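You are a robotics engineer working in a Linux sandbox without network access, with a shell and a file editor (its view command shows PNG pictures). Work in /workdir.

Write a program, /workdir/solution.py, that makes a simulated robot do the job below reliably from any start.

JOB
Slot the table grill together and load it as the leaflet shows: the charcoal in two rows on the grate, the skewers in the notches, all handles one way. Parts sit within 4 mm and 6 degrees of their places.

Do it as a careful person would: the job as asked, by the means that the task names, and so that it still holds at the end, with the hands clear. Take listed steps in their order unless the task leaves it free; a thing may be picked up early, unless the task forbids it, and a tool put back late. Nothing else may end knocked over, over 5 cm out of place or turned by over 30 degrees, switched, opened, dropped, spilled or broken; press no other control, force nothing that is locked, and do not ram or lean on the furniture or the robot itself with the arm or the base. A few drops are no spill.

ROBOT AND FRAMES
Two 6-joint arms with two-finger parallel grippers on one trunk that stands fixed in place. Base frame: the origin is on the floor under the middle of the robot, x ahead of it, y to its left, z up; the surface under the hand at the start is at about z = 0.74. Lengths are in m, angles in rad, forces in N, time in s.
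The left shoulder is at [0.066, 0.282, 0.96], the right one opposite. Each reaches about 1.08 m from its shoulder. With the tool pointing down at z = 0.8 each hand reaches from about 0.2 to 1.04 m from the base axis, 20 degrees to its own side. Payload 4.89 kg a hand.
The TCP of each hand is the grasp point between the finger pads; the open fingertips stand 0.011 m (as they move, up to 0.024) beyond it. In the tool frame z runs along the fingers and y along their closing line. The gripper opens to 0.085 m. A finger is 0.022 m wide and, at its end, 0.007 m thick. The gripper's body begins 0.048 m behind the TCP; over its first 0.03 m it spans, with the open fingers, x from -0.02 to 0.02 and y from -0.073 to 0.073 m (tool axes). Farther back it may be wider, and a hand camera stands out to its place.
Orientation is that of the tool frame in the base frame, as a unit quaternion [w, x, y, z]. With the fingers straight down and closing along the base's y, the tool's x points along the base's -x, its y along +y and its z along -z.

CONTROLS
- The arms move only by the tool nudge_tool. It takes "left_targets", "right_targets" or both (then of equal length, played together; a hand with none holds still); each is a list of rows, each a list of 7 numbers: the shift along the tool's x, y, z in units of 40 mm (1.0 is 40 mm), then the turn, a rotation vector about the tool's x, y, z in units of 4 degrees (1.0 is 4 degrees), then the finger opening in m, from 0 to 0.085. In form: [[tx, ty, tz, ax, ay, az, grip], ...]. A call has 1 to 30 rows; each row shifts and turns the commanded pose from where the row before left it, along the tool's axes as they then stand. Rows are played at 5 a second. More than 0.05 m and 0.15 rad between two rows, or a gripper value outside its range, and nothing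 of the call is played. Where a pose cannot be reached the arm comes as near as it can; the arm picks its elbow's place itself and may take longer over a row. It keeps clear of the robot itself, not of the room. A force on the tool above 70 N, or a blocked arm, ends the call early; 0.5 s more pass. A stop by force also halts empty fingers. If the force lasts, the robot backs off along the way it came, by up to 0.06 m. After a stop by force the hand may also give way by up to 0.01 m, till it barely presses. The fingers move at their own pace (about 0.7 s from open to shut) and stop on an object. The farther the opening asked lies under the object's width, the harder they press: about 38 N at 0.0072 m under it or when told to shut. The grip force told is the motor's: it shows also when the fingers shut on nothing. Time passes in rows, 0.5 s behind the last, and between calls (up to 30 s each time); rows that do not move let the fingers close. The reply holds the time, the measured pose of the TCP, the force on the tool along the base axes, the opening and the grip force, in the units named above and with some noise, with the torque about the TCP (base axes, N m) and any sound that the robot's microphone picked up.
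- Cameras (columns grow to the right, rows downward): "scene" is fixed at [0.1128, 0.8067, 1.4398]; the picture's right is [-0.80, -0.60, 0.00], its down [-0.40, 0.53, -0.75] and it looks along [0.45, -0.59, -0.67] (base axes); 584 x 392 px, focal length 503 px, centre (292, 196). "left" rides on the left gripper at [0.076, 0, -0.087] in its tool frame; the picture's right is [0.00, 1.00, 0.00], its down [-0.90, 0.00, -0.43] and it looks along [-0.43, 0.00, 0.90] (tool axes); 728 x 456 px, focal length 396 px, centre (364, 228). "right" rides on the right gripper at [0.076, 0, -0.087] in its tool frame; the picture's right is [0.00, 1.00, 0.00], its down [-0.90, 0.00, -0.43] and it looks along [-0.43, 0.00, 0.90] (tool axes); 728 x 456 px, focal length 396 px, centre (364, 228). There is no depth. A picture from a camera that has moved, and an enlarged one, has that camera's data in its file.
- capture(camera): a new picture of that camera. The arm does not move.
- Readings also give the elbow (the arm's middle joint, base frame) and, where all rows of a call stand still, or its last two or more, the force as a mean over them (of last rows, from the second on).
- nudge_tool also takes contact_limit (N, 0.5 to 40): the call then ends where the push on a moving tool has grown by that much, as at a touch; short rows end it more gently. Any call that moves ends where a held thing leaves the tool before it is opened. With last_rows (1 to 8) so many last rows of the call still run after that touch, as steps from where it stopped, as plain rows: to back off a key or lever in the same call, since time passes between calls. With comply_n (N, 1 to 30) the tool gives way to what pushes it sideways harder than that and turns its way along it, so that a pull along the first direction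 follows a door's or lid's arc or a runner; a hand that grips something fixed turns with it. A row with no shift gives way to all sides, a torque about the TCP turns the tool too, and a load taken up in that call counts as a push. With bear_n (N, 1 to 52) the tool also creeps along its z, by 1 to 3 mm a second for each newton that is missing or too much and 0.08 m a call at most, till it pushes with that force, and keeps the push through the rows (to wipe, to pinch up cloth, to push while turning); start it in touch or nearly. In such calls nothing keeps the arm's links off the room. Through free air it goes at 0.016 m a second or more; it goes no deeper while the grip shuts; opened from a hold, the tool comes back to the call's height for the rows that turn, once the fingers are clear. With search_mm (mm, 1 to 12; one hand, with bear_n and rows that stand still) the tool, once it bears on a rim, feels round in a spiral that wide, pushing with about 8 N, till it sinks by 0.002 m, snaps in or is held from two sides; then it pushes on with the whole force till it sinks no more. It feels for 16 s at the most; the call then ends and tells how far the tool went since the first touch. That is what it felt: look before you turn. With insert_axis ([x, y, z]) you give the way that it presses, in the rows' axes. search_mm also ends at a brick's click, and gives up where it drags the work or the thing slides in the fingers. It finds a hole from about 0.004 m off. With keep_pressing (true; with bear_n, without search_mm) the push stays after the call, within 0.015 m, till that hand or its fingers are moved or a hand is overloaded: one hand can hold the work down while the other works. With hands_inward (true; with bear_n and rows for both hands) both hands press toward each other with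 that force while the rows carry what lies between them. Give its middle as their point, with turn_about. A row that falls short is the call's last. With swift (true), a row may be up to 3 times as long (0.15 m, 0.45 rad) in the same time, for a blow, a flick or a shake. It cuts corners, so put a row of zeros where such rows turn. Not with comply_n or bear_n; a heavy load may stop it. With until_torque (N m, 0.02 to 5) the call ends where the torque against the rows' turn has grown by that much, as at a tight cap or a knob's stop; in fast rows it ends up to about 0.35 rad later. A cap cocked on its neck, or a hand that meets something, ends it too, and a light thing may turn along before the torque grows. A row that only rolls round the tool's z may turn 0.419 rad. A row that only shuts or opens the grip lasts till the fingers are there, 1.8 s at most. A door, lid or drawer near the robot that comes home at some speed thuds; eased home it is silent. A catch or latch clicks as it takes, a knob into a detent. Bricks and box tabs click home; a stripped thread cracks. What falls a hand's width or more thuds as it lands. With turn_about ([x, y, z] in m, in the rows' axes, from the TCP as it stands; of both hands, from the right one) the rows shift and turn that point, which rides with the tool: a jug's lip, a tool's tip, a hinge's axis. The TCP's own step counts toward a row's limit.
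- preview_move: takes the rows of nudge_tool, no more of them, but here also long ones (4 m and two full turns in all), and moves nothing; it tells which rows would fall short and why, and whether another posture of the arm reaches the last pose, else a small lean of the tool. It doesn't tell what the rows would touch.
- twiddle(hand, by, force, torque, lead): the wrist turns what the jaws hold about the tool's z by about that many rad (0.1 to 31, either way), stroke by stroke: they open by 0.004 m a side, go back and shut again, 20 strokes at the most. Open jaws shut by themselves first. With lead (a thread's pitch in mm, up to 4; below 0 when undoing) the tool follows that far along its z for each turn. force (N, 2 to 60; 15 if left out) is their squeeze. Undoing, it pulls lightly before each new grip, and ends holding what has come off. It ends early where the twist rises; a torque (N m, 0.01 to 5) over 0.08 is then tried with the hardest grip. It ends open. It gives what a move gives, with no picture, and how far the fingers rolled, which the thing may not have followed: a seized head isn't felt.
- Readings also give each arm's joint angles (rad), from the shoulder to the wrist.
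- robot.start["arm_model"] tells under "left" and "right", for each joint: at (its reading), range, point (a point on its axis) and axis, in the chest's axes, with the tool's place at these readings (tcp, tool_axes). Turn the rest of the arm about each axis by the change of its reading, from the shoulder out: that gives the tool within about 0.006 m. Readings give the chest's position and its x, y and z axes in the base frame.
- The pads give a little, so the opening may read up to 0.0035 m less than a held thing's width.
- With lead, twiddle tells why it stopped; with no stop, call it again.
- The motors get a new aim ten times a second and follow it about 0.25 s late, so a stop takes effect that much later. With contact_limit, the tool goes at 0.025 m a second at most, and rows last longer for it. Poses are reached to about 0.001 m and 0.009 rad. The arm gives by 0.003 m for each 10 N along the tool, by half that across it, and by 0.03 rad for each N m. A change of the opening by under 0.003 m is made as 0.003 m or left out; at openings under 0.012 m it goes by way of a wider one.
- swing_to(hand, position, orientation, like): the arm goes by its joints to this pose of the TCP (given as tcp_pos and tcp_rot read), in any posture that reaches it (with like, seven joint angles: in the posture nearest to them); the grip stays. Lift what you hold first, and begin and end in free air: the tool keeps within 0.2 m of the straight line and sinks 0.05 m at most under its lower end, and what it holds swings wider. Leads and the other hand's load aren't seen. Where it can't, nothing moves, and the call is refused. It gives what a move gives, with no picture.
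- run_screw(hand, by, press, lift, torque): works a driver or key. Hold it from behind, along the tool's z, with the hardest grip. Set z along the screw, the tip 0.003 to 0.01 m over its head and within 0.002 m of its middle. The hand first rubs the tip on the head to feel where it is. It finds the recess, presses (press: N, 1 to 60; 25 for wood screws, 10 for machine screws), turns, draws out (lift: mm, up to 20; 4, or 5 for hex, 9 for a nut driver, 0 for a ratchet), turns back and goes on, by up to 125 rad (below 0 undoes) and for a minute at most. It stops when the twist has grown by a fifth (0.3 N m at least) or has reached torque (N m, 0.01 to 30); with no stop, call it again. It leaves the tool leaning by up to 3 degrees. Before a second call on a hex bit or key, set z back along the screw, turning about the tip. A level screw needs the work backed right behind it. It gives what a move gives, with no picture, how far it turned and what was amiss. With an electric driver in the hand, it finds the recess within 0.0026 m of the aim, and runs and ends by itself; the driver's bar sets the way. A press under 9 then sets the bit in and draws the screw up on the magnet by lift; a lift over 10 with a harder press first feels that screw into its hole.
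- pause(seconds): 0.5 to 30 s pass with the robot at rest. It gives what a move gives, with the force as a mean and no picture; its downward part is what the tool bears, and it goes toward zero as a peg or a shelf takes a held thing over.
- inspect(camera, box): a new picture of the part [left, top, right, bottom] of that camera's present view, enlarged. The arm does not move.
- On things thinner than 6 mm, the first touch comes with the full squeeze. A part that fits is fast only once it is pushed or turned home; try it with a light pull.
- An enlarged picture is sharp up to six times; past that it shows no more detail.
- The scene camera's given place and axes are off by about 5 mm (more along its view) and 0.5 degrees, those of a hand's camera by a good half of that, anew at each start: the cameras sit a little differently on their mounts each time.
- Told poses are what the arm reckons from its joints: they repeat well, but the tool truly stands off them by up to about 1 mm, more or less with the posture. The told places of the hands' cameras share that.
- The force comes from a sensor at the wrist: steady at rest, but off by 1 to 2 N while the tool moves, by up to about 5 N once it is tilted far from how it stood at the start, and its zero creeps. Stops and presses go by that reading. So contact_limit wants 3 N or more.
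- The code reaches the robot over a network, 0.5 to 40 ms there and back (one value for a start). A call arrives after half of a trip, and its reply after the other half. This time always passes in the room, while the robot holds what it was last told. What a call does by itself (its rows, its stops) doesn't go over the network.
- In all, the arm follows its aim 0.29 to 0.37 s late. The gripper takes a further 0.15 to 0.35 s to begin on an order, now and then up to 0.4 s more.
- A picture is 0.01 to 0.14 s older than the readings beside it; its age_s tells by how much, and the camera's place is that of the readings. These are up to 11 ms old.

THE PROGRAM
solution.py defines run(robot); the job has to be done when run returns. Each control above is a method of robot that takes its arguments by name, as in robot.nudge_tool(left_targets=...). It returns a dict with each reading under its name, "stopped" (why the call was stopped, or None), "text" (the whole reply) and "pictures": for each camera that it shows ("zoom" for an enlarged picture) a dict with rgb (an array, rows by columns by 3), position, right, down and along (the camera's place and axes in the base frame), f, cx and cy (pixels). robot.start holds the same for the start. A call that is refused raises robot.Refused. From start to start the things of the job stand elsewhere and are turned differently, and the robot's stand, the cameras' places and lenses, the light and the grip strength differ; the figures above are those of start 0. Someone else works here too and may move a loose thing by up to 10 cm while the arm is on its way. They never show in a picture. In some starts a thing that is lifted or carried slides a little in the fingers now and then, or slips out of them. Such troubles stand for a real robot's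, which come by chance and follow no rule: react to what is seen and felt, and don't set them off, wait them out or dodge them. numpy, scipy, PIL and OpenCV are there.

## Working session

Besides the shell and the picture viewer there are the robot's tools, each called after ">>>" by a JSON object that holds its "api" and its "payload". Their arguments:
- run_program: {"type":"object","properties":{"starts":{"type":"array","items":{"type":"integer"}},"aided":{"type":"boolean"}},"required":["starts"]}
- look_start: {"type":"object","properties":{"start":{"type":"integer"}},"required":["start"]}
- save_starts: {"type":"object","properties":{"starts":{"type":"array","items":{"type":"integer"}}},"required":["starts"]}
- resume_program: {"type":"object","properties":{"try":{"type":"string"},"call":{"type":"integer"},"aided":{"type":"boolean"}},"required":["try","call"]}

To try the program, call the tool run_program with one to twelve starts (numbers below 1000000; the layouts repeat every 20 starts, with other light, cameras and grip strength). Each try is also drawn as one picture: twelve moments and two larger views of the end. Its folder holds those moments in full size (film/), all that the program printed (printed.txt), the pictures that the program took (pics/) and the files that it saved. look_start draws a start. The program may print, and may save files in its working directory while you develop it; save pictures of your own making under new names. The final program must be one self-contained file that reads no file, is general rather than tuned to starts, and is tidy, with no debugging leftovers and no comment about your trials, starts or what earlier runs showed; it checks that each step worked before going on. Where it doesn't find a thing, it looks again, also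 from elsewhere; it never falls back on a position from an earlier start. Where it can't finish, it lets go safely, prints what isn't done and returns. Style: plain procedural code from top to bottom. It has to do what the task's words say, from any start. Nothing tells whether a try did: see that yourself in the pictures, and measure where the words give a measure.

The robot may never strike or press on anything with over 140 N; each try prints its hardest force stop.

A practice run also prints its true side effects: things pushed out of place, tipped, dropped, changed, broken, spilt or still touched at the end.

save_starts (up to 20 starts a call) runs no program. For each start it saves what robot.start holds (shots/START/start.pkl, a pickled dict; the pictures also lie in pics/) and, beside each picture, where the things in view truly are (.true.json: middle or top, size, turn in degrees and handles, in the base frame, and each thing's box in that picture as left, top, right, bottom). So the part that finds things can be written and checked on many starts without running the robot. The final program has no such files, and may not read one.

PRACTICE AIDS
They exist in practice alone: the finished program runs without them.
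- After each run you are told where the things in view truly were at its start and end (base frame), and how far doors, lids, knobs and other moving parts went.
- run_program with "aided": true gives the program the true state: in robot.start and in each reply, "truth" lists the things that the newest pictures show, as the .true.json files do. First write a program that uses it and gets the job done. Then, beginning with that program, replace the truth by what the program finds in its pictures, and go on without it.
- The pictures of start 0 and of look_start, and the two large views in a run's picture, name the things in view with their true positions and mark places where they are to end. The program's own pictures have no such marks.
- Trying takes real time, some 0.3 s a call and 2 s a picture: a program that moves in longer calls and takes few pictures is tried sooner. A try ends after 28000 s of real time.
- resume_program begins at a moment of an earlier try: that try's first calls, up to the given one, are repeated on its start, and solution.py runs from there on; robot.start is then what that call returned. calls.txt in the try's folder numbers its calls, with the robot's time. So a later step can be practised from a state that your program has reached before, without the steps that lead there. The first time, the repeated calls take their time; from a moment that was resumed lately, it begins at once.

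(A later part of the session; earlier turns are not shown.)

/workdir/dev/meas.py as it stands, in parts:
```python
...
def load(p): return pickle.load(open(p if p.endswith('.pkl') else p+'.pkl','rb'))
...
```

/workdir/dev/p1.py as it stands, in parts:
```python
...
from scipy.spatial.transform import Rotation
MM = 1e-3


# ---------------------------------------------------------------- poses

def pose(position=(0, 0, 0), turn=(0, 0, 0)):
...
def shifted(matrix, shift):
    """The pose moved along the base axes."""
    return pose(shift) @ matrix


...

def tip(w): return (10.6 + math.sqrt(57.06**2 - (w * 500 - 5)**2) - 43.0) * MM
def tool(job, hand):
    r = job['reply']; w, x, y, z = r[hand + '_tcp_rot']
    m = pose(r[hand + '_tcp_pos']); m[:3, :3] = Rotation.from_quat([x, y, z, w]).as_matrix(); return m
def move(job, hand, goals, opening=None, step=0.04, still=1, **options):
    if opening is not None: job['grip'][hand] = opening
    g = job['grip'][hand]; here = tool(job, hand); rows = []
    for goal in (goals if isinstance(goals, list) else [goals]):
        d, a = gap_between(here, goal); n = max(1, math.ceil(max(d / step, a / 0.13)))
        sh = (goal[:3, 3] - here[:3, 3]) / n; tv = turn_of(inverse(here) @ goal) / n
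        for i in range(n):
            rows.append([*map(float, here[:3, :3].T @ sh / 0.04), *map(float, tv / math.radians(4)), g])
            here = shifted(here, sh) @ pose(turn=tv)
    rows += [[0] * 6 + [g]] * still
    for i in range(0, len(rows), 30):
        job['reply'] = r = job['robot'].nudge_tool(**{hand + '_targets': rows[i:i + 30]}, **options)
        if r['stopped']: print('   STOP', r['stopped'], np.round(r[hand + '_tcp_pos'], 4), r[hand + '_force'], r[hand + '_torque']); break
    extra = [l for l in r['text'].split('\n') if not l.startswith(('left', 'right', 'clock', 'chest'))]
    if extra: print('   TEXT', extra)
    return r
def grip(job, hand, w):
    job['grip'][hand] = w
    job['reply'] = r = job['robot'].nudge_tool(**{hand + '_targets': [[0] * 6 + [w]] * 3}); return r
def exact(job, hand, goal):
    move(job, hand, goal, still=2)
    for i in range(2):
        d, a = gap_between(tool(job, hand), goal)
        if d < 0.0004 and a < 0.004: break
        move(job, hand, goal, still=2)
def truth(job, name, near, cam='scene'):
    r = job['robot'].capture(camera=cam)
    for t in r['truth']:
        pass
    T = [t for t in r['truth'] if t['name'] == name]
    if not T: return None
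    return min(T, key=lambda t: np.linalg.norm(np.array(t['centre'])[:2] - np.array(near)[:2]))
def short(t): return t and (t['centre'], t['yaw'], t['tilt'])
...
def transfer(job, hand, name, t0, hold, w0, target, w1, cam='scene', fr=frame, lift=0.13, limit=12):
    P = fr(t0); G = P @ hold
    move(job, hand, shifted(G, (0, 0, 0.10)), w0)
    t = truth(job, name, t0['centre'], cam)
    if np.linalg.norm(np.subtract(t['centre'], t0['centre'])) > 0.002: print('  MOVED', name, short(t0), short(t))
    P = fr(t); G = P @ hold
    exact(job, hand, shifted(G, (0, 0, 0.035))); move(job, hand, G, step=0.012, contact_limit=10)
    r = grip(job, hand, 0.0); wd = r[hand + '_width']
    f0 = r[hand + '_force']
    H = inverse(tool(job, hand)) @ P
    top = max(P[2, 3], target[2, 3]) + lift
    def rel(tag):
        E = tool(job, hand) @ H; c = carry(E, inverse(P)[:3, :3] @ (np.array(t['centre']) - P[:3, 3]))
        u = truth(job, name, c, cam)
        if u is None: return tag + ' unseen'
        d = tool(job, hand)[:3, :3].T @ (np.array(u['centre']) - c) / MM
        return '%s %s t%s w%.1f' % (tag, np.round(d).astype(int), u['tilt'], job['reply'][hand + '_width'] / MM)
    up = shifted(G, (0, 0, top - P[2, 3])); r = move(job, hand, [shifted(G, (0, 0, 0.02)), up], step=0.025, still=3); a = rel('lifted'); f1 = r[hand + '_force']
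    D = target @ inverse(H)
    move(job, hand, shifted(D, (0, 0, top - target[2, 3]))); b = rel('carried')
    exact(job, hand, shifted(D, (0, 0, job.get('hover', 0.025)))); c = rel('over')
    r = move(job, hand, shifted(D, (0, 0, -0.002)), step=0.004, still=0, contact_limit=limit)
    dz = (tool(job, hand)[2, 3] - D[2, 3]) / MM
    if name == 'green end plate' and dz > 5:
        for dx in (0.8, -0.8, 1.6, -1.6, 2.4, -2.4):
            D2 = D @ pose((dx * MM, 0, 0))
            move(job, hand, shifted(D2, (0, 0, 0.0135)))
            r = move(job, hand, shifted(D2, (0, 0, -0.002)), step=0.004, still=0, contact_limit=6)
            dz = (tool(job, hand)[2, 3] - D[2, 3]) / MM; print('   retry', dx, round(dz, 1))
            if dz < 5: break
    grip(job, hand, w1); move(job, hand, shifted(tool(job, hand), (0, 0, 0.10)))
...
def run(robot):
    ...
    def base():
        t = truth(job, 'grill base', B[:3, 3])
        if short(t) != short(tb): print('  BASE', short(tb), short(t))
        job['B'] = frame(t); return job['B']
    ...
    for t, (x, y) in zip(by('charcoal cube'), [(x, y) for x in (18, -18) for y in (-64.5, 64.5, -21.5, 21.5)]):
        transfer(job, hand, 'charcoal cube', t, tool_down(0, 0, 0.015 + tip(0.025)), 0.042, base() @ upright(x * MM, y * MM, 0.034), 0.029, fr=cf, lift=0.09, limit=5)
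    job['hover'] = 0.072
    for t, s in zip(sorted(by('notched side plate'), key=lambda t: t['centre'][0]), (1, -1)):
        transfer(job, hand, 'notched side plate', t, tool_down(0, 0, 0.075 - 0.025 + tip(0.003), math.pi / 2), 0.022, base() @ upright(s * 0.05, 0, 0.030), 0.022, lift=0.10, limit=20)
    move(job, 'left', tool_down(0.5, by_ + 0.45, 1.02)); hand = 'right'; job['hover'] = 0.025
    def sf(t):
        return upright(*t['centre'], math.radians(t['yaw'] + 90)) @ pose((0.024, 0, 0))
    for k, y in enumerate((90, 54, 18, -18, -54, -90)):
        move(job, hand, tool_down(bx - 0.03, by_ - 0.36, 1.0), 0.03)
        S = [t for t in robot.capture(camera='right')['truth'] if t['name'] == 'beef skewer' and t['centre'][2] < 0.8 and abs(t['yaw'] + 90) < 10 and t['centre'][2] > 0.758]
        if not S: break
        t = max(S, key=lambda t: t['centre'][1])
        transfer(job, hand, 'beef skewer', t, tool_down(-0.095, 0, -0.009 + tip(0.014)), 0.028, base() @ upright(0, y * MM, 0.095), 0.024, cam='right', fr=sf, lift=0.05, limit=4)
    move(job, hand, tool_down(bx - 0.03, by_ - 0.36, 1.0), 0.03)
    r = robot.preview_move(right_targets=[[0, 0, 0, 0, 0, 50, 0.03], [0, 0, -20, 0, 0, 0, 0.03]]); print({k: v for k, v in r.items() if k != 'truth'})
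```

```bash
cd /workdir; python3 - <<'EOF'
s=open('dev/p1.py').read()
s=s.replace("    if extra: print('   TEXT', extra)\n","    extra = [e for e in extra if not e.startswith('stopped')]\n    if extra: print('   TEXT', extra)\n")
s=s.replace("print('   STOP', r['stopped'],","print('   STOP', r['stopped'][11:70], r['clock'],")
s=s.replace("MM = 1e-3\n","MM = 1e-3\ndef print(*a):\n    open('log.txt', 'a').write(' '.join(str(x) for x in a) + '\\n')\n",1)
s=s.replace("def tip(w): return (10.6 + math.sqrt(57.06**2 - (w * 500 - 5)**2) - 43.0) * MM","def tip(w): return min(24, 10.6 + math.sqrt(57.06**2 - (w * 500 - 5)**2) - 43.0) * MM")
# watch the world in every reply
s=s.replace("        if r['stopped']: print(","        watch(job, hand, r)\n        if r['stopped']: print(")
s=s.replace("def grip(job","""def watch(job, hand, r):
    pickle.dump((r['clock'], hand, job.get('doing'), {k: v for k, v in r.items() if k not in ('pictures', 'text')}), open('trace.pkl', 'ab'))
def grip(job""")
s=s.replace("    P = fr(t0); G = P @ hold\n","    P = fr(t0); G = P @ hold; job['doing'] = name\n")
s=s.replace("    r = job['robot'].capture(camera=cam)\n","    r = job['robot'].capture(camera=cam); watch(job, 'pic', r)\n")
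s=s.replace("    P = fr(t); G = P @ hold\n","    P = fr(t); G = P @ hold; move(job, hand, shifted(G, (0, 0, 0.10)), still=0)\n")
s=s.replace("a = rel('lifted'); f1 = r[hand + '_force']\n","a = rel('lifted'); f1 = r[hand + '_force']\n    if r[hand + '_width'] < 0.001: print(name, 'LOST at lift', a); return\n")
s=s.replace("b = rel('carried')\n","b = rel('carried')\n    if job['reply'][hand + '_width'] < 0.001: print(name, 'LOST at carry', a, b); return\n")
s=s.replace("c = rel('over')\n","c = rel('over')\n    if job['reply'][hand + '_width'] < 0.001: print(name, 'LOST over', a, b, c); move(job, hand, shifted(tool(job, hand), (0, 0, 0.10))); return\n")
s=s.replace("    exact(job, hand, shifted(G, (0, 0, 0.035))); move","    exact(job, hand, shifted(G, (0, 0, 0.045))); move")
s=s.replace("enumerate((90, 54, 18, -18, -54, -90))","enumerate((90,))")
s=s.replace("    r = robot.preview_move","    return\n    r = robot.preview_move")
s=s.replace("    if np.linalg.norm(np.subtract(t['centre']","    if t is None: t = t0; print('  unseen', name)\n    if np.linalg.norm(np.subtract(t['centre']")
s=s.replace("        if short(t) != short(tb)","        t = t or tb\n        if short(t) != short(tb)")
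open('dev/p2.py','w').write(s); open('solution.py','w').write(s)
EOF
python3 -c "import ast;ast.parse(open('solution.py').read())"
```

```text
(no output)
```

>>> {"api": "run_program", "payload": {"starts": [1,2,3,4,5,6,7,8,10,13,15,20], "aided": true}}

```text
start 1: the program crashed; ended at 2 s after 2 calls; force stops 0; side effects: none; picture: runs/008_start1/film.png
truly, at the start (base frame, m): grill base middle [0.609, -0.013, 0.753], turned -92.0 degrees; green end plate middle [0.648, 0.285, 0.794], turned -90.0 degrees; notched side plate middle [0.716, 0.285, 0.789], turned -90.0 degrees; green end plate middle [0.614, 0.285, 0.794], turned -90.0 degrees; notched side plate middle [0.682, 0.285, 0.789], turned -90.0 degrees; ash pan middle [0.547, 0.285, 0.758], turned -90.0 degrees; fire grate middle [0.444, 0.285, 0.771], turned -90.0 degrees; charcoal cube middle [0.373, -0.024, 0.752], turned -37.0 degrees; charcoal cube middle [0.424, 0.008, 0.756], turned -88.0 degrees; charcoal cube middle [0.424, -0.048, 0.756], turned -92.0 degrees; charcoal cube middle [0.389, -0.232, 0.752], turned 149.0 degrees; charcoal cube middle [0.422, 0.08, 0.756], turned -163.0 degrees; charcoal cube middle [0.474, 0.008, 0.756], turned -93.0 degrees; charcoal cube middle [0.474, -0.048, 0.756], turned -86.0 degrees; charcoal cube middle [0.474, -0.104, 0.756], turned -90.0 degrees; beef skewer middle [0.565, -0.215, 0.76], turned -90.0 degrees
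truly, at the end (base frame, m): grill base middle [0.609, -0.013, 0.753], turned -92.0 degrees; green end plate middle [0.648, 0.285, 0.794], turned -90.0 degrees; notched side plate middle [0.716, 0.285, 0.789], turned -90.0 degrees; green end plate middle [0.614, 0.285, 0.794], turned -90.0 degrees; notched side plate middle [0.682, 0.285, 0.789], turned -90.0 degrees; ash pan middle [0.547, 0.285, 0.758], turned -90.0 degrees; fire grate middle [0.444, 0.285, 0.771], turned -90.0 degrees; charcoal cube middle [0.373, -0.024, 0.752], turned -37.0 degrees; charcoal cube middle [0.424, 0.008, 0.756], turned -88.0 degrees; charcoal cube middle [0.424, -0.048, 0.756], turned -92.0 degrees; charcoal cube middle [0.389, -0.232, 0.752], turned 149.0 degrees; charcoal cube middle [0.422, 0.08, 0.756], turned -163.0 degrees; charcoal cube middle [0.474, 0.008, 0.756], turned -93.0 degrees; charcoal cube middle [0.474, -0.048, 0.756], turned -86.0 degrees; charcoal cube middle [0.474, -0.104, 0.756], turned -90.0 degrees; beef skewer middle [0.565, -0.215, 0.76], turned -90.0 degrees
Traceback (most recent call last):
  File "solution.py", line 155, in run
    transfer(job, hand, 'green end plate', t, tool_down(0, 0, 0.085 - 0.025 + tip(0.003), math.pi / 2), 0.022, base() @ upright(0, s * 0.112, 0.010, -math.pi / 2), 0.022, lift=0.11)
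                                                                                                               ~~~~^^
  File "solution.py", line 149, in base
    t = truth(job, 'grill base', B[:3, 3])
  File "solution.py", line 97, in truth
    r = job['robot'].capture(camera=cam); watch(job, 'pic', r)
                                          ~~~~~^^^^^^^^^^^^^^^
  File "solution.py", line 86, in watch
    pickle.dump((r['clock'], hand, job.get('doing'), {k: v for k, v in r.items() if k not in ('pictures', 'text')}), open('trace.pkl', 'ab'))
                 ~^^^^^^^^^
KeyError: 'clock'

start 2: the program crashed; ended at 3 s after 2 calls; force stops 0; side effects: none; picture: runs/008_start2/film.png
truly, at the start (base frame, m): grill base middle [0.659, 0.13, 0.753], turned -90.0 degrees; green end plate middle [0.698, 0.435, 0.794], turned -90.0 degrees; notched side plate middle [0.766, 0.435, 0.789], turned -90.0 degrees; green end plate middle [0.664, 0.435, 0.794], turned -90.0 degrees; notched side plate middle [0.732, 0.435, 0.789], turned -90.0 degrees; ash pan middle [0.597, 0.435, 0.758], turned -90.0 degrees; fire grate middle [0.494, 0.435, 0.771], turned -90.0 degrees; charcoal cube middle [0.559, 0.265, 0.752], turned 94.0 degrees; charcoal cube middle [0.474, 0.158, 0.756], turned -88.0 degrees; charcoal cube middle [0.474, 0.102, 0.756], turned -92.0 degrees; charcoal cube middle [0.427, -0.016, 0.752], turned 94.0 degrees; charcoal cube middle [0.771, 0.091, 0.752], turned -21.0 degrees; charcoal cube middle [0.524, 0.158, 0.756], turned -93.0 degrees; charcoal cube middle [0.524, 0.102, 0.756], turned -86.0 degrees; charcoal cube middle [0.425, 0.242, 0.752], turned 1.0 degrees; beef skewer middle [0.619, -0.07, 0.76], turned -89.0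 degrees
truly, at the end (base frame, m): grill base middle [0.659, 0.13, 0.753], turned -90.0 degrees; green end plate middle [0.698, 0.435, 0.794], turned -90.0 degrees; notched side plate middle [0.766, 0.435, 0.789], turned -90.0 degrees; green end plate middle [0.664, 0.435, 0.794], turned -90.0 degrees; notched side plate middle [0.732, 0.435, 0.789], turned -90.0 degrees; ash pan middle [0.597, 0.435, 0.758], turned -90.0 degrees; fire grate middle [0.494, 0.435, 0.771], turned -90.0 degrees; charcoal cube middle [0.559, 0.265, 0.752], turned 94.0 degrees; charcoal cube middle [0.474, 0.158, 0.756], turned -88.0 degrees; charcoal cube middle [0.474, 0.102, 0.756], turned -92.0 degrees; charcoal cube middle [0.427, -0.016, 0.752], turned 94.0 degrees; charcoal cube middle [0.771, 0.091, 0.752], turned -21.0 degrees; charcoal cube middle [0.524, 0.158, 0.756], turned -93.0 degrees; charcoal cube middle [0.524, 0.102, 0.756], turned -86.0 degrees; charcoal cube middle [0.425, 0.242, 0.752], turned 1.0 degrees; beef skewer middle [0.619, -0.07, 0.76], turned -89.0 degrees
Traceback (most recent call last):
  File "solution.py", line 155, in run
    transfer(job, hand, 'green end plate', t, tool_down(0, 0, 0.085 - 0.025 + tip(0.003), math.pi / 2), 0.022, base() @ upright(0, s * 0.112, 0.010, -math.pi / 2), 0.022, lift=0.11)
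                                                                                                               ~~~~^^
  File "solution.py", line 149, in base
    t = truth(job, 'grill base', B[:3, 3])
  File "solution.py", line 97, in truth
    r = job['robot'].capture(camera=cam); watch(job, 'pic', r)
                                          ~~~~~^^^^^^^^^^^^^^^
  File "solution.py", line 86, in watch
    pickle.dump((r['clock'], hand, job.get('doing'), {k: v for k, v in r.items() if k not in ('pictures', 'text')}), open('trace.pkl', 'ab'))
                 ~^^^^^^^^^
KeyError: 'clock'

start 3: the program crashed; ended at 2 s after 2 calls; force stops 0; side effects: none; picture: runs/008_start3/film.png
truly, at the start (base frame, m): grill base middle [0.611, -0.016, 0.753], turned -85.0 degrees; green end plate middle [0.645, 0.29, 0.794], turned -88.0 degrees; notched side plate middle [0.713, 0.292, 0.789], turned -88.0 degrees; green end plate middle [0.611, 0.288, 0.794], turned -88.0 degrees; notched side plate middle [0.679, 0.291, 0.789], turned -88.0 degrees; ash pan middle [0.544, 0.286, 0.758], turned -88.0 degrees; fire grate middle [0.428, 0.327, 0.771], turned 94.0 degrees; charcoal cube middle [0.438, 0.117, 0.752], turned 2.0 degrees; charcoal cube middle [0.427, 0.007, 0.756], turned -89.0 degrees; charcoal cube middle [0.426, -0.049, 0.756], turned -93.0 degrees; charcoal cube middle [0.425, -0.105, 0.756], turned -86.0 degrees; charcoal cube middle [0.478, 0.062, 0.756], turned -90.0 degrees; charcoal cube middle [0.477, 0.006, 0.756], turned -94.0 degrees; charcoal cube middle [0.476, -0.05, 0.756], turned -87.0 degrees; charcoal cube middle [0.389, -0.179, 0.752], turned 88.0 degrees; beef skewer middle [0.566, -0.215, 0.76], turned -90.0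 degrees
truly, at the end (base frame, m): grill base middle [0.611, -0.016, 0.753], turned -85.0 degrees; green end plate middle [0.645, 0.29, 0.794], turned -88.0 degrees; notched side plate middle [0.713, 0.292, 0.789], turned -88.0 degrees; green end plate middle [0.611, 0.288, 0.794], turned -88.0 degrees; notched side plate middle [0.679, 0.291, 0.789], turned -88.0 degrees; ash pan middle [0.544, 0.286, 0.758], turned -88.0 degrees; fire grate middle [0.428, 0.327, 0.771], turned 94.0 degrees; charcoal cube middle [0.438, 0.117, 0.752], turned 2.0 degrees; charcoal cube middle [0.427, 0.007, 0.756], turned -89.0 degrees; charcoal cube middle [0.426, -0.049, 0.756], turned -93.0 degrees; charcoal cube middle [0.425, -0.105, 0.756], turned -86.0 degrees; charcoal cube middle [0.478, 0.062, 0.756], turned -90.0 degrees; charcoal cube middle [0.477, 0.006, 0.756], turned -94.0 degrees; charcoal cube middle [0.476, -0.05, 0.756], turned -87.0 degrees; charcoal cube middle [0.389, -0.179, 0.752], turned 88.0 degrees; beef skewer middle [0.566, -0.215, 0.76], turned -90.0 degrees
Traceback (most recent call last):
  File "solution.py", line 155, in run
    transfer(job, hand, 'green end plate', t, tool_down(0, 0, 0.085 - 0.025 + tip(0.003), math.pi / 2), 0.022, base() @ upright(0, s * 0.112, 0.010, -math.pi / 2), 0.022, lift=0.11)
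                                                                                                               ~~~~^^
  File "solution.py", line 149, in base
    t = truth(job, 'grill base', B[:3, 3])
  File "solution.py", line 97, in truth
    r = job['robot'].capture(camera=cam); watch(job, 'pic', r)
                                          ~~~~~^^^^^^^^^^^^^^^
  File "solution.py", line 86, in watch
    pickle.dump((r['clock'], hand, job.get('doing'), {k: v for k, v in r.items() if k not in ('pictures', 'text')}), open('trace.pkl', 'ab'))
                 ~^^^^^^^^^
KeyError: 'clock'

start 4: the program crashed; ended at 2 s after 2 calls; force stops 0; side effects: none; picture: runs/008_start4/film.png
truly, at the start (base frame, m): grill base middle [0.603, -0.029, 0.753], turned -91.0 degrees; green end plate middle [0.643, 0.285, 0.794], turned -88.0 degrees; notched side plate middle [0.711, 0.287, 0.789], turned -88.0 degrees; green end plate middle [0.609, 0.284, 0.794], turned -88.0 degrees; notched side plate middle [0.677, 0.286, 0.789], turned -88.0 degrees; ash pan middle [0.542, 0.281, 0.758], turned -88.0 degrees; fire grate middle [0.439, 0.278, 0.771], turned -88.0 degrees; charcoal cube middle [0.735, 0.021, 0.752], turned 140.0 degrees; charcoal cube middle [0.42, 0.013, 0.756], turned -90.0 degrees; charcoal cube middle [0.418, -0.043, 0.756], turned -94.0 degrees; charcoal cube middle [0.456, -0.158, 0.752], turned 100.0 degrees; charcoal cube middle [0.473, 0.067, 0.756], turned -91.0 degrees; charcoal cube middle [0.47, 0.011, 0.756], turned -95.0 degrees; charcoal cube middle [0.468, -0.045, 0.756], turned -88.0 degrees; charcoal cube middle [0.383, -0.296, 0.752], turned -68.0 degrees; beef skewer middle [0.566, -0.215, 0.76], turned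 -90.0 degrees
truly, at the end (base frame, m): grill base middle [0.603, -0.029, 0.753], turned -91.0 degrees; green end plate middle [0.643, 0.285, 0.794], turned -88.0 degrees; notched side plate middle [0.711, 0.287, 0.789], turned -88.0 degrees; green end plate middle [0.609, 0.284, 0.794], turned -88.0 degrees; notched side plate middle [0.677, 0.286, 0.789], turned -88.0 degrees; ash pan middle [0.542, 0.281, 0.758], turned -88.0 degrees; fire grate middle [0.439, 0.278, 0.771], turned -88.0 degrees; charcoal cube middle [0.735, 0.021, 0.752], turned 140.0 degrees; charcoal cube middle [0.42, 0.013, 0.756], turned -90.0 degrees; charcoal cube middle [0.418, -0.043, 0.756], turned -94.0 degrees; charcoal cube middle [0.456, -0.158, 0.752], turned 100.0 degrees; charcoal cube middle [0.473, 0.067, 0.756], turned -91.0 degrees; charcoal cube middle [0.47, 0.011, 0.756], turned -95.0 degrees; charcoal cube middle [0.468, -0.045, 0.756], turned -88.0 degrees; charcoal cube middle [0.383, -0.296, 0.752], turned -68.0 degrees; beef skewer middle [0.566, -0.215, 0.76], turned -90.0 degrees
Traceback (most recent call last):
  File "solution.py", line 155, in run
    transfer(job, hand, 'green end plate', t, tool_down(0, 0, 0.085 - 0.025 + tip(0.003), math.pi / 2), 0.022, base() @ upright(0, s * 0.112, 0.010, -math.pi / 2), 0.022, lift=0.11)
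                                                                                                               ~~~~^^
  File "solution.py", line 149, in base
    t = truth(job, 'grill base', B[:3, 3])
  File "solution.py", line 97, in truth
    r = job['robot'].capture(camera=cam); watch(job, 'pic', r)
                                          ~~~~~^^^^^^^^^^^^^^^
  File "solution.py", line 86, in watch
    pickle.dump((r['clock'], hand, job.get('doing'), {k: v for k, v in r.items() if k not in ('pictures', 'text')}), open('trace.pkl', 'ab'))
                 ~^^^^^^^^^
KeyError: 'clock'

start 5: the program crashed; ended at 2 s after 2 calls; force stops 0; side effects: none; picture: runs/008_start5/film.png
truly, at the start (base frame, m): grill base middle [0.765, 0.086, 0.753], turned -88.0 degrees; green end plate middle [0.798, 0.385, 0.794], turned -90.0 degrees; notched side plate middle [0.866, 0.385, 0.789], turned -90.0 degrees; green end plate middle [0.764, 0.385, 0.794], turned -90.0 degrees; notched side plate middle [0.832, 0.385, 0.789], turned -90.0 degrees; ash pan middle [0.697, 0.385, 0.758], turned -90.0 degrees; fire grate middle [0.594, 0.385, 0.771], turned -90.0 degrees; charcoal cube middle [0.569, -0.012, 0.756], turned 37.0 degrees; charcoal cube middle [0.576, 0.108, 0.756], turned -89.0 degrees; charcoal cube middle [0.575, 0.052, 0.756], turned -93.0 degrees; charcoal cube middle [0.525, 0.111, 0.752], turned -46.0 degrees; charcoal cube middle [0.527, 0.216, 0.752], turned 93.0 degrees; charcoal cube middle [0.626, 0.108, 0.756], turned -94.0 degrees; charcoal cube middle [0.625, 0.052, 0.756], turned -87.0 degrees; charcoal cube middle [0.625, -0.004, 0.756], turned -91.0 degrees; beef skewer middle [0.725, -0.115, 0.76], turned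 -93.0 degrees
truly, at the end (base frame, m): grill base middle [0.765, 0.086, 0.753], turned -88.0 degrees; green end plate middle [0.798, 0.385, 0.794], turned -90.0 degrees; notched side plate middle [0.866, 0.385, 0.789], turned -90.0 degrees; green end plate middle [0.764, 0.385, 0.794], turned -90.0 degrees; notched side plate middle [0.832, 0.385, 0.789], turned -90.0 degrees; ash pan middle [0.697, 0.385, 0.758], turned -90.0 degrees; fire grate middle [0.594, 0.385, 0.771], turned -90.0 degrees; charcoal cube middle [0.569, -0.012, 0.756], turned 37.0 degrees; charcoal cube middle [0.576, 0.108, 0.756], turned -89.0 degrees; charcoal cube middle [0.575, 0.052, 0.756], turned -93.0 degrees; charcoal cube middle [0.525, 0.111, 0.752], turned -46.0 degrees; charcoal cube middle [0.527, 0.216, 0.752], turned 93.0 degrees; charcoal cube middle [0.626, 0.108, 0.756], turned -94.0 degrees; charcoal cube middle [0.625, 0.052, 0.756], turned -87.0 degrees; charcoal cube middle [0.625, -0.004, 0.756], turned -91.0 degrees; beef skewer middle [0.725, -0.115, 0.76], turned -93.0 degrees
Traceback (most recent call last):
  File "solution.py", line 155, in run
    transfer(job, hand, 'green end plate', t, tool_down(0, 0, 0.085 - 0.025 + tip(0.003), math.pi / 2), 0.022, base() @ upright(0, s * 0.112, 0.010, -math.pi / 2), 0.022, lift=0.11)
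                                                                                                               ~~~~^^
  File "solution.py", line 149, in base
    t = truth(job, 'grill base', B[:3, 3])
  File "solution.py", line 97, in truth
    r = job['robot'].capture(camera=cam); watch(job, 'pic', r)
                                          ~~~~~^^^^^^^^^^^^^^^
  File "solution.py", line 86, in watch
    pickle.dump((r['clock'], hand, job.get('doing'), {k: v for k, v in r.items() if k not in ('pictures', 'text')}), open('trace.pkl', 'ab'))
                 ~^^^^^^^^^
KeyError: 'clock'

start 6: the program crashed; ended at 2 s after 2 calls; force stops 0; side effects: none; picture: runs/008_start6/film.png
truly, at the start (base frame, m): grill base middle [0.609, -0.02, 0.753], turned -90.0 degrees; green end plate middle [0.648, 0.285, 0.794], turned -90.0 degrees; notched side plate middle [0.716, 0.285, 0.789], turned -90.0 degrees; green end plate middle [0.614, 0.285, 0.794], turned -90.0 degrees; notched side plate middle [0.682, 0.285, 0.789], turned -90.0 degrees; ash pan middle [0.547, 0.285, 0.758], turned -90.0 degrees; fire grate middle [0.444, 0.285, 0.771], turned -90.0 degrees; charcoal cube middle [0.453, 0.089, 0.756], turned -79.0 degrees; charcoal cube middle [0.424, 0.02, 0.756], turned -92.0 degrees; charcoal cube middle [0.42, -0.036, 0.756], turned -96.0 degrees; charcoal cube middle [0.368, -0.225, 0.752], turned -111.0 degrees; charcoal cube middle [0.746, 0.028, 0.752], turned -2.0 degrees; charcoal cube middle [0.474, 0.016, 0.756], turned -97.0 degrees; charcoal cube middle [0.47, -0.04, 0.756], turned -90.0 degrees; charcoal cube middle [0.384, -0.153, 0.752], turned -84.0 degrees; beef skewer middle [0.565, -0.215, 0.76], turned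 -90.0 degrees
truly, at the end (base frame, m): grill base middle [0.609, -0.02, 0.753], turned -90.0 degrees; green end plate middle [0.648, 0.285, 0.794], turned -90.0 degrees; notched side plate middle [0.716, 0.285, 0.789], turned -90.0 degrees; green end plate middle [0.614, 0.285, 0.794], turned -90.0 degrees; notched side plate middle [0.682, 0.285, 0.789], turned -90.0 degrees; ash pan middle [0.547, 0.285, 0.758], turned -90.0 degrees; fire grate middle [0.444, 0.285, 0.771], turned -90.0 degrees; charcoal cube middle [0.453, 0.089, 0.756], turned -79.0 degrees; charcoal cube middle [0.424, 0.02, 0.756], turned -92.0 degrees; charcoal cube middle [0.42, -0.036, 0.756], turned -96.0 degrees; charcoal cube middle [0.368, -0.225, 0.752], turned -111.0 degrees; charcoal cube middle [0.746, 0.028, 0.752], turned -2.0 degrees; charcoal cube middle [0.474, 0.016, 0.756], turned -97.0 degrees; charcoal cube middle [0.47, -0.04, 0.756], turned -90.0 degrees; charcoal cube middle [0.384, -0.153, 0.752], turned -84.0 degrees; beef skewer middle [0.565, -0.215, 0.76], turned -90.0 degrees
Traceback (most recent call last):
  File "solution.py", line 155, in run
    transfer(job, hand, 'green end plate', t, tool_down(0, 0, 0.085 - 0.025 + tip(0.003), math.pi / 2), 0.022, base() @ upright(0, s * 0.112, 0.010, -math.pi / 2), 0.022, lift=0.11)
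                                                                                                               ~~~~^^
  File "solution.py", line 149, in base
    t = truth(job, 'grill base', B[:3, 3])
  File "solution.py", line 97, in truth
    r = job['robot'].capture(camera=cam); watch(job, 'pic', r)
                                          ~~~~~^^^^^^^^^^^^^^^
  File "solution.py", line 86, in watch
    pickle.dump((r['clock'], hand, job.get('doing'), {k: v for k, v in r.items() if k not in ('pictures', 'text')}), open('trace.pkl', 'ab'))
                 ~^^^^^^^^^
KeyError: 'clock'

start 7: the program crashed; ended at 2 s after 2 calls; force stops 0; side effects: none; picture: runs/008_start7/film.png
truly, at the start (base frame, m): grill base middle [0.722, -0.021, 0.753], turned -98.0 degrees; green end plate middle [0.748, 0.285, 0.794], turned -90.0 degrees; notched side plate middle [0.816, 0.285, 0.789], turned -90.0 degrees; green end plate middle [0.714, 0.285, 0.794], turned -90.0 degrees; notched side plate middle [0.782, 0.285, 0.789], turned -90.0 degrees; ash pan middle [0.647, 0.285, 0.758], turned -90.0 degrees; fire grate middle [0.544, 0.285, 0.771], turned -90.0 degrees; charcoal cube middle [0.488, -0.259, 0.752], turned -71.0 degrees; charcoal cube middle [0.524, 0.008, 0.756], turned -88.0 degrees; charcoal cube middle [0.524, -0.048, 0.756], turned -92.0 degrees; charcoal cube middle [0.571, 0.076, 0.756], turned 84.0 degrees; charcoal cube middle [0.567, -0.09, 0.756], turned 115.0 degrees; charcoal cube middle [0.574, 0.008, 0.756], turned -93.0 degrees; charcoal cube middle [0.574, -0.048, 0.756], turned -86.0 degrees; charcoal cube middle [0.478, -0.019, 0.752], turned 161.0 degrees; beef skewer middle [0.666, -0.215, 0.76], turned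 -90.0 degrees
truly, at the end (base frame, m): grill base middle [0.722, -0.021, 0.753], turned -98.0 degrees; green end plate middle [0.748, 0.285, 0.794], turned -90.0 degrees; notched side plate middle [0.816, 0.285, 0.789], turned -90.0 degrees; green end plate middle [0.714, 0.285, 0.794], turned -90.0 degrees; notched side plate middle [0.782, 0.285, 0.789], turned -90.0 degrees; ash pan middle [0.647, 0.285, 0.758], turned -90.0 degrees; fire grate middle [0.544, 0.285, 0.771], turned -90.0 degrees; charcoal cube middle [0.488, -0.259, 0.752], turned -71.0 degrees; charcoal cube middle [0.524, 0.008, 0.756], turned -88.0 degrees; charcoal cube middle [0.524, -0.048, 0.756], turned -92.0 degrees; charcoal cube middle [0.571, 0.076, 0.756], turned 84.0 degrees; charcoal cube middle [0.567, -0.09, 0.756], turned 115.0 degrees; charcoal cube middle [0.574, 0.008, 0.756], turned -93.0 degrees; charcoal cube middle [0.574, -0.048, 0.756], turned -86.0 degrees; charcoal cube middle [0.478, -0.019, 0.752], turned 161.0 degrees; beef skewer middle [0.666, -0.215, 0.76], turned -90.0 degrees
Traceback (most recent call last):
  File "solution.py", line 155, in run
    transfer(job, hand, 'green end plate', t, tool_down(0, 0, 0.085 - 0.025 + tip(0.003), math.pi / 2), 0.022, base() @ upright(0, s * 0.112, 0.010, -math.pi / 2), 0.022, lift=0.11)
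                                                                                                               ~~~~^^
  File "solution.py", line 149, in base
    t = truth(job, 'grill base', B[:3, 3])
  File "solution.py", line 97, in truth
    r = job['robot'].capture(camera=cam); watch(job, 'pic', r)
                                          ~~~~~^^^^^^^^^^^^^^^
  File "solution.py", line 86, in watch
    pickle.dump((r['clock'], hand, job.get('doing'), {k: v for k, v in r.items() if k not in ('pictures', 'text')}), open('trace.pkl', 'ab'))
                 ~^^^^^^^^^
KeyError: 'clock'

start 8: the program crashed; ended at 2 s after 2 calls; force stops 0; side effects: none; picture: runs/008_start8/film.png
truly, at the start (base frame, m): grill base middle [0.661, 0.025, 0.753], turned -91.0 degrees; green end plate middle [0.698, 0.335, 0.794], turned -90.0 degrees; notched side plate middle [0.766, 0.335, 0.789], turned -90.0 degrees; green end plate middle [0.664, 0.335, 0.794], turned -90.0 degrees; notched side plate middle [0.732, 0.335, 0.789], turned -90.0 degrees; ash pan middle [0.597, 0.335, 0.758], turned -90.0 degrees; fire grate middle [0.494, 0.335, 0.771], turned -90.0 degrees; charcoal cube middle [0.518, 0.108, 0.756], turned 23.0 degrees; charcoal cube middle [0.474, 0.058, 0.756], turned -88.0 degrees; charcoal cube middle [0.474, 0.002, 0.756], turned -92.0 degrees; charcoal cube middle [0.474, -0.054, 0.756], turned -85.0 degrees; charcoal cube middle [0.425, 0.144, 0.752], turned 8.0 degrees; charcoal cube middle [0.524, 0.058, 0.756], turned -93.0 degrees; charcoal cube middle [0.524, 0.002, 0.756], turned -86.0 degrees; charcoal cube middle [0.443, -0.121, 0.752], turned 111.0 degrees; beef skewer middle [0.421, -0.296, 0.752], turned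 -179.0 degrees
truly, at the end (base frame, m): grill base middle [0.661, 0.025, 0.753], turned -91.0 degrees; green end plate middle [0.698, 0.335, 0.794], turned -90.0 degrees; notched side plate middle [0.766, 0.335, 0.789], turned -90.0 degrees; green end plate middle [0.664, 0.335, 0.794], turned -90.0 degrees; notched side plate middle [0.732, 0.335, 0.789], turned -90.0 degrees; ash pan middle [0.597, 0.335, 0.758], turned -90.0 degrees; fire grate middle [0.494, 0.335, 0.771], turned -90.0 degrees; charcoal cube middle [0.518, 0.108, 0.756], turned 23.0 degrees; charcoal cube middle [0.474, 0.058, 0.756], turned -88.0 degrees; charcoal cube middle [0.474, 0.002, 0.756], turned -92.0 degrees; charcoal cube middle [0.474, -0.054, 0.756], turned -85.0 degrees; charcoal cube middle [0.425, 0.144, 0.752], turned 8.0 degrees; charcoal cube middle [0.524, 0.058, 0.756], turned -93.0 degrees; charcoal cube middle [0.524, 0.002, 0.756], turned -86.0 degrees; charcoal cube middle [0.443, -0.121, 0.752], turned 111.0 degrees; beef skewer middle [0.421, -0.296, 0.752], turned -179.0 degrees
Traceback (most recent call last):
  File "solution.py", line 155, in run
    transfer(job, hand, 'green end plate', t, tool_down(0, 0, 0.085 - 0.025 + tip(0.003), math.pi / 2), 0.022, base() @ upright(0, s * 0.112, 0.010, -math.pi / 2), 0.022, lift=0.11)
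                                                                                                               ~~~~^^
  File "solution.py", line 149, in base
    t = truth(job, 'grill base', B[:3, 3])
  File "solution.py", line 97, in truth
    r = job['robot'].capture(camera=cam); watch(job, 'pic', r)
                                          ~~~~~^^^^^^^^^^^^^^^
  File "solution.py", line 86, in watch
    pickle.dump((r['clock'], hand, job.get('doing'), {k: v for k, v in r.items() if k not in ('pictures', 'text')}), open('trace.pkl', 'ab'))
                 ~^^^^^^^^^
KeyError: 'clock'

start 10: the program crashed; ended at 2 s after 2 calls; force stops 0; side effects: none; picture: runs/008_start10/film.png
truly, at the start (base frame, m): grill base middle [0.659, -0.02, 0.753], turned -90.0 degrees; green end plate middle [0.698, 0.285, 0.794], turned -90.0 degrees; notched side plate middle [0.766, 0.285, 0.789], turned -90.0 degrees; green end plate middle [0.664, 0.285, 0.794], turned -90.0 degrees; notched side plate middle [0.732, 0.285, 0.789], turned -90.0 degrees; ash pan middle [0.597, 0.285, 0.758], turned -90.0 degrees; fire grate middle [0.494, 0.285, 0.771], turned -90.0 degrees; charcoal cube middle [0.419, -0.155, 0.752], turned -106.0 degrees; charcoal cube middle [0.469, 0.002, 0.756], turned -76.0 degrees; charcoal cube middle [0.48, -0.052, 0.756], turned -80.0 degrees; charcoal cube middle [0.442, -0.26, 0.752], turned -72.0 degrees; charcoal cube middle [0.556, 0.112, 0.752], turned 161.0 degrees; charcoal cube middle [0.518, 0.013, 0.756], turned -81.0 degrees; charcoal cube middle [0.529, -0.042, 0.756], turned -74.0 degrees; charcoal cube middle [0.773, 0.071, 0.752], turned -158.0 degrees; beef skewer middle [0.624, -0.218, 0.76], turned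 -88.0 degrees
truly, at the end (base frame, m): grill base middle [0.659, -0.02, 0.753], turned -90.0 degrees; green end plate middle [0.698, 0.285, 0.794], turned -90.0 degrees; notched side plate middle [0.766, 0.285, 0.789], turned -90.0 degrees; green end plate middle [0.664, 0.285, 0.794], turned -90.0 degrees; notched side plate middle [0.732, 0.285, 0.789], turned -90.0 degrees; ash pan middle [0.597, 0.285, 0.758], turned -90.0 degrees; fire grate middle [0.494, 0.285, 0.771], turned -90.0 degrees; charcoal cube middle [0.419, -0.155, 0.752], turned -106.0 degrees; charcoal cube middle [0.469, 0.002, 0.756], turned -76.0 degrees; charcoal cube middle [0.48, -0.052, 0.756], turned -80.0 degrees; charcoal cube middle [0.442, -0.26, 0.752], turned -72.0 degrees; charcoal cube middle [0.556, 0.112, 0.752], turned 161.0 degrees; charcoal cube middle [0.518, 0.013, 0.756], turned -81.0 degrees; charcoal cube middle [0.529, -0.042, 0.756], turned -74.0 degrees; charcoal cube middle [0.773, 0.071, 0.752], turned -158.0 degrees; beef skewer middle [0.624, -0.218, 0.76], turned -88.0 degrees
Traceback (most recent call last):
  File "solution.py", line 155, in run
    transfer(job, hand, 'green end plate', t, tool_down(0, 0, 0.085 - 0.025 + tip(0.003), math.pi / 2), 0.022, base() @ upright(0, s * 0.112, 0.010, -math.pi / 2), 0.022, lift=0.11)
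                                                                                                               ~~~~^^
  File "solution.py", line 149, in base
    t = truth(job, 'grill base', B[:3, 3])
  File "solution.py", line 97, in truth
    r = job['robot'].capture(camera=cam); watch(job, 'pic', r)
                                          ~~~~~^^^^^^^^^^^^^^^
  File "solution.py", line 86, in watch
    pickle.dump((r['clock'], hand, job.get('doing'), {k: v for k, v in r.items() if k not in ('pictures', 'text')}), open('trace.pkl', 'ab'))
                 ~^^^^^^^^^
KeyError: 'clock'

start 13: the program crashed; ended at 2 s after 2 calls; force stops 0; side effects: none; picture: runs/008_start13/film.png
truly, at the start (base frame, m): grill base middle [0.672, -0.017, 0.753], turned -96.0 degrees; green end plate middle [0.691, 0.291, 0.794], turned -95.0 degrees; notched side plate middle [0.759, 0.286, 0.789], turned -95.0 degrees; green end plate middle [0.657, 0.294, 0.794], turned -95.0 degrees; notched side plate middle [0.725, 0.289, 0.789], turned -95.0 degrees; ash pan middle [0.59, 0.299, 0.758], turned -95.0 degrees; fire grate middle [0.491, 0.381, 0.767], turned 91.0 degrees; charcoal cube middle [0.474, 0.064, 0.756], turned -95.0 degrees; charcoal cube middle [0.474, 0.008, 0.756], turned -88.0 degrees; charcoal cube middle [0.474, -0.048, 0.756], turned -92.0 degrees; charcoal cube middle [0.422, -0.08, 0.752], turned 54.0 degrees; charcoal cube middle [0.424, 0.056, 0.752], turned -128.0 degrees; charcoal cube middle [0.524, 0.008, 0.756], turned -93.0 degrees; charcoal cube middle [0.524, -0.048, 0.756], turned -86.0 degrees; charcoal cube middle [0.525, -0.088, 0.756], turned -86.0 degrees; beef skewer middle [0.636, -0.219, 0.76], turned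 -94.0 degrees
truly, at the end (base frame, m): grill base middle [0.672, -0.017, 0.753], turned -96.0 degrees; green end plate middle [0.691, 0.291, 0.794], turned -95.0 degrees; notched side plate middle [0.759, 0.286, 0.789], turned -95.0 degrees; green end plate middle [0.657, 0.294, 0.794], turned -95.0 degrees; notched side plate middle [0.725, 0.289, 0.789], turned -95.0 degrees; ash pan middle [0.59, 0.299, 0.758], turned -95.0 degrees; fire grate middle [0.491, 0.381, 0.767], turned 91.0 degrees; charcoal cube middle [0.474, 0.064, 0.756], turned -95.0 degrees; charcoal cube middle [0.474, 0.008, 0.756], turned -88.0 degrees; charcoal cube middle [0.474, -0.048, 0.756], turned -92.0 degrees; charcoal cube middle [0.422, -0.08, 0.752], turned 54.0 degrees; charcoal cube middle [0.424, 0.056, 0.752], turned -128.0 degrees; charcoal cube middle [0.524, 0.008, 0.756], turned -93.0 degrees; charcoal cube middle [0.524, -0.048, 0.756], turned -86.0 degrees; charcoal cube middle [0.525, -0.088, 0.756], turned -86.0 degrees; beef skewer middle [0.636, -0.219, 0.76], turned -94.0 degrees
Traceback (most recent call last):
  File "solution.py", line 155, in run
    transfer(job, hand, 'green end plate', t, tool_down(0, 0, 0.085 - 0.025 + tip(0.003), math.pi / 2), 0.022, base() @ upright(0, s * 0.112, 0.010, -math.pi / 2), 0.022, lift=0.11)
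                                                                                                               ~~~~^^
  File "solution.py", line 149, in base
    t = truth(job, 'grill base', B[:3, 3])
  File "solution.py", line 97, in truth
    r = job['robot'].capture(camera=cam); watch(job, 'pic', r)
                                          ~~~~~^^^^^^^^^^^^^^^
  File "solution.py", line 86, in watch
    pickle.dump((r['clock'], hand, job.get('doing'), {k: v for k, v in r.items() if k not in ('pictures', 'text')}), open('trace.pkl', 'ab'))
                 ~^^^^^^^^^
KeyError: 'clock'

start 15: the program crashed; ended at 2 s after 2 calls; force stops 0; side effects: none; picture: runs/008_start15/film.png
truly, at the start (base frame, m): grill base middle [0.619, 0.022, 0.753], turned -93.0 degrees; green end plate middle [0.648, 0.335, 0.794], turned -90.0 degrees; notched side plate middle [0.716, 0.335, 0.789], turned -90.0 degrees; green end plate middle [0.614, 0.335, 0.794], turned -90.0 degrees; notched side plate middle [0.682, 0.335, 0.789], turned -90.0 degrees; ash pan middle [0.547, 0.335, 0.758], turned -90.0 degrees; fire grate middle [0.418, 0.248, 0.767], turned 81.0 degrees; charcoal cube middle [0.369, -0.064, 0.752], turned 90.0 degrees; charcoal cube middle [0.424, 0.058, 0.756], turned -88.0 degrees; charcoal cube middle [0.424, 0.002, 0.756], turned -92.0 degrees; charcoal cube middle [0.424, -0.054, 0.756], turned -85.0 degrees; charcoal cube middle [0.448, 0.111, 0.756], turned 94.0 degrees; charcoal cube middle [0.474, 0.058, 0.756], turned -93.0 degrees; charcoal cube middle [0.474, 0.002, 0.756], turned -86.0 degrees; charcoal cube middle [0.47, -0.043, 0.756], turned 83.0 degrees; beef skewer middle [0.565, -0.165, 0.76], turned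 -90.0 degrees
truly, at the end (base frame, m): grill base middle [0.619, 0.022, 0.753], turned -93.0 degrees; green end plate middle [0.648, 0.335, 0.794], turned -90.0 degrees; notched side plate middle [0.716, 0.335, 0.789], turned -90.0 degrees; green end plate middle [0.614, 0.335, 0.794], turned -90.0 degrees; notched side plate middle [0.682, 0.335, 0.789], turned -90.0 degrees; ash pan middle [0.547, 0.335, 0.758], turned -90.0 degrees; fire grate middle [0.418, 0.248, 0.767], turned 81.0 degrees; charcoal cube middle [0.369, -0.064, 0.752], turned 90.0 degrees; charcoal cube middle [0.424, 0.058, 0.756], turned -88.0 degrees; charcoal cube middle [0.424, 0.002, 0.756], turned -92.0 degrees; charcoal cube middle [0.424, -0.054, 0.756], turned -85.0 degrees; charcoal cube middle [0.448, 0.111, 0.756], turned 94.0 degrees; charcoal cube middle [0.474, 0.058, 0.756], turned -93.0 degrees; charcoal cube middle [0.474, 0.002, 0.756], turned -86.0 degrees; charcoal cube middle [0.47, -0.043, 0.756], turned 83.0 degrees; beef skewer middle [0.565, -0.165, 0.76], turned -90.0 degrees
Traceback (most recent call last):
  File "solution.py", line 155, in run
    transfer(job, hand, 'green end plate', t, tool_down(0, 0, 0.085 - 0.025 + tip(0.003), math.pi / 2), 0.022, base() @ upright(0, s * 0.112, 0.010, -math.pi / 2), 0.022, lift=0.11)
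                                                                                                               ~~~~^^
  File "solution.py", line 149, in base
    t = truth(job, 'grill base', B[:3, 3])
  File "solution.py", line 97, in truth
    r = job['robot'].capture(camera=cam); watch(job, 'pic', r)
                                          ~~~~~^^^^^^^^^^^^^^^
  File "solution.py", line 86, in watch
    pickle.dump((r['clock'], hand, job.get('doing'), {k: v for k, v in r.items() if k not in ('pictures', 'text')}), open('trace.pkl', 'ab'))
                 ~^^^^^^^^^
KeyError: 'clock'

start 20: the program crashed; ended at 2 s after 2 calls; force stops 0; side effects: none; picture: runs/008_start20/film.png
truly, at the start (base frame, m): grill base middle [0.601, 0.127, 0.753], turned -87.0 degrees; green end plate middle [0.64, 0.44, 0.794], turned -91.0 degrees; notched side plate middle [0.708, 0.439, 0.789], turned -91.0 degrees; green end plate middle [0.606, 0.441, 0.794], turned -91.0 degrees; notched side plate middle [0.674, 0.439, 0.789], turned -91.0 degrees; ash pan middle [0.539, 0.442, 0.758], turned -91.0 degrees; fire grate middle [0.436, 0.444, 0.771], turned -91.0 degrees; charcoal cube middle [0.451, 0.267, 0.752], turned -69.0 degrees; charcoal cube middle [0.424, 0.158, 0.756], turned -88.0 degrees; charcoal cube middle [0.424, 0.102, 0.756], turned -92.0 degrees; charcoal cube middle [0.373, 0.215, 0.752], turned -129.0 degrees; charcoal cube middle [0.474, 0.158, 0.756], turned -93.0 degrees; charcoal cube middle [0.474, 0.102, 0.756], turned -86.0 degrees; charcoal cube middle [0.371, 0.047, 0.752], turned 161.0 degrees; beef skewer middle [0.588, -0.063, 0.76], turned -93.0 degrees; beef skewer middle [0.586, -0.107, 0.76], turned -93.0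 degrees
truly, at the end (base frame, m): grill base middle [0.601, 0.127, 0.753], turned -87.0 degrees; green end plate middle [0.64, 0.44, 0.794], turned -91.0 degrees; notched side plate middle [0.708, 0.439, 0.789], turned -91.0 degrees; green end plate middle [0.606, 0.441, 0.794], turned -91.0 degrees; notched side plate middle [0.674, 0.439, 0.789], turned -91.0 degrees; ash pan middle [0.539, 0.442, 0.758], turned -91.0 degrees; fire grate middle [0.436, 0.444, 0.771], turned -91.0 degrees; charcoal cube middle [0.451, 0.267, 0.752], turned -69.0 degrees; charcoal cube middle [0.424, 0.158, 0.756], turned -88.0 degrees; charcoal cube middle [0.424, 0.102, 0.756], turned -92.0 degrees; charcoal cube middle [0.382, -0.124, 0.752], turned 117.0 degrees; charcoal cube middle [0.373, 0.215, 0.752], turned -129.0 degrees; charcoal cube middle [0.474, 0.158, 0.756], turned -93.0 degrees; charcoal cube middle [0.474, 0.102, 0.756], turned -86.0 degrees; charcoal cube middle [0.371, 0.047, 0.752], turned 161.0 degrees; beef skewer middle [0.588, -0.063, 0.76], turned -93.0 degrees
Traceback (most recent call last):
  File "solution.py", line 155, in run
    transfer(job, hand, 'green end plate', t, tool_down(0, 0, 0.085 - 0.025 + tip(0.003), math.pi / 2), 0.022, base() @ upright(0, s * 0.112, 0.010, -math.pi / 2), 0.022, lift=0.11)
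                                                                                                               ~~~~^^
  File "solution.py", line 149, in base
    t = truth(job, 'grill base', B[:3, 3])
  File "solution.py", line 97, in truth
    r = job['robot'].capture(camera=cam); watch(job, 'pic', r)
                                          ~~~~~^^^^^^^^^^^^^^^
  File "solution.py", line 86, in watch
    pickle.dump((r['clock'], hand, job.get('doing'), {k: v for k, v in r.items() if k not in ('pictures', 'text')}), open('trace.pkl', 'ab'))
                 ~^^^^^^^^^
KeyError: 'clock'
```

```bash
cd /workdir; sed -i "s/pickle.dump((r\['clock'\], hand/pickle.dump((job['reply']['clock'], hand/" dev/p2.py; cp dev/p2.py solution.py
cat > tmp/mock.py <<'EOF'
import pickle, json, numpy as np, runpy, os
from scipy.spatial.transform import Rotation as Ro
class R:
    def __init__(s):
        s.start=pickle.load(open('/workdir/shots/1/start.pkl','rb')); s.start['truth']=json.load(open('/workdir/shots/1/pics/000_scene.true.json'))['things']; s.r=dict(s.start)
    def nudge_tool(s,left_targets=None,right_targets=None,**k):
        h='left' if left_targets else 'right'; rows=left_targets or right_targets; assert 1<=len(rows)<=30
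        p=np.array(s.r[h+'_tcp_pos']); w,x,y,z=s.r[h+'_tcp_rot']; Q=Ro.from_quat([x,y,z,w])
        for r in rows:
            assert np.linalg.norm(r[:3])*0.04<=0.05 and np.linalg.norm(r[3:6])*np.radians(4)<=0.15
            p=p+Q.apply(np.array(r[:3])*0.04); Q=Q*Ro.from_rotvec(np.array(r[3:6])*np.radians(4))
        x,y,z,w=Q.as_quat(); s.r=dict(s.r); s.r.update({h+'_tcp_pos':list(p),h+'_tcp_rot':[w,x,y,z],h+'_width':max(0.003,r[6])}); return s.r
    def capture(s,camera): return dict(truth=s.start['truth'],pictures={},text='',stopped=None)
os.chdir('/workdir/tmp'); runpy.run_path('/workdir/solution.py')['run'](R()); print('ok')
EOF
python3 tmp/mock.py; rm -f tmp/log.txt tmp/trace.pkl
```

```text
ok
```

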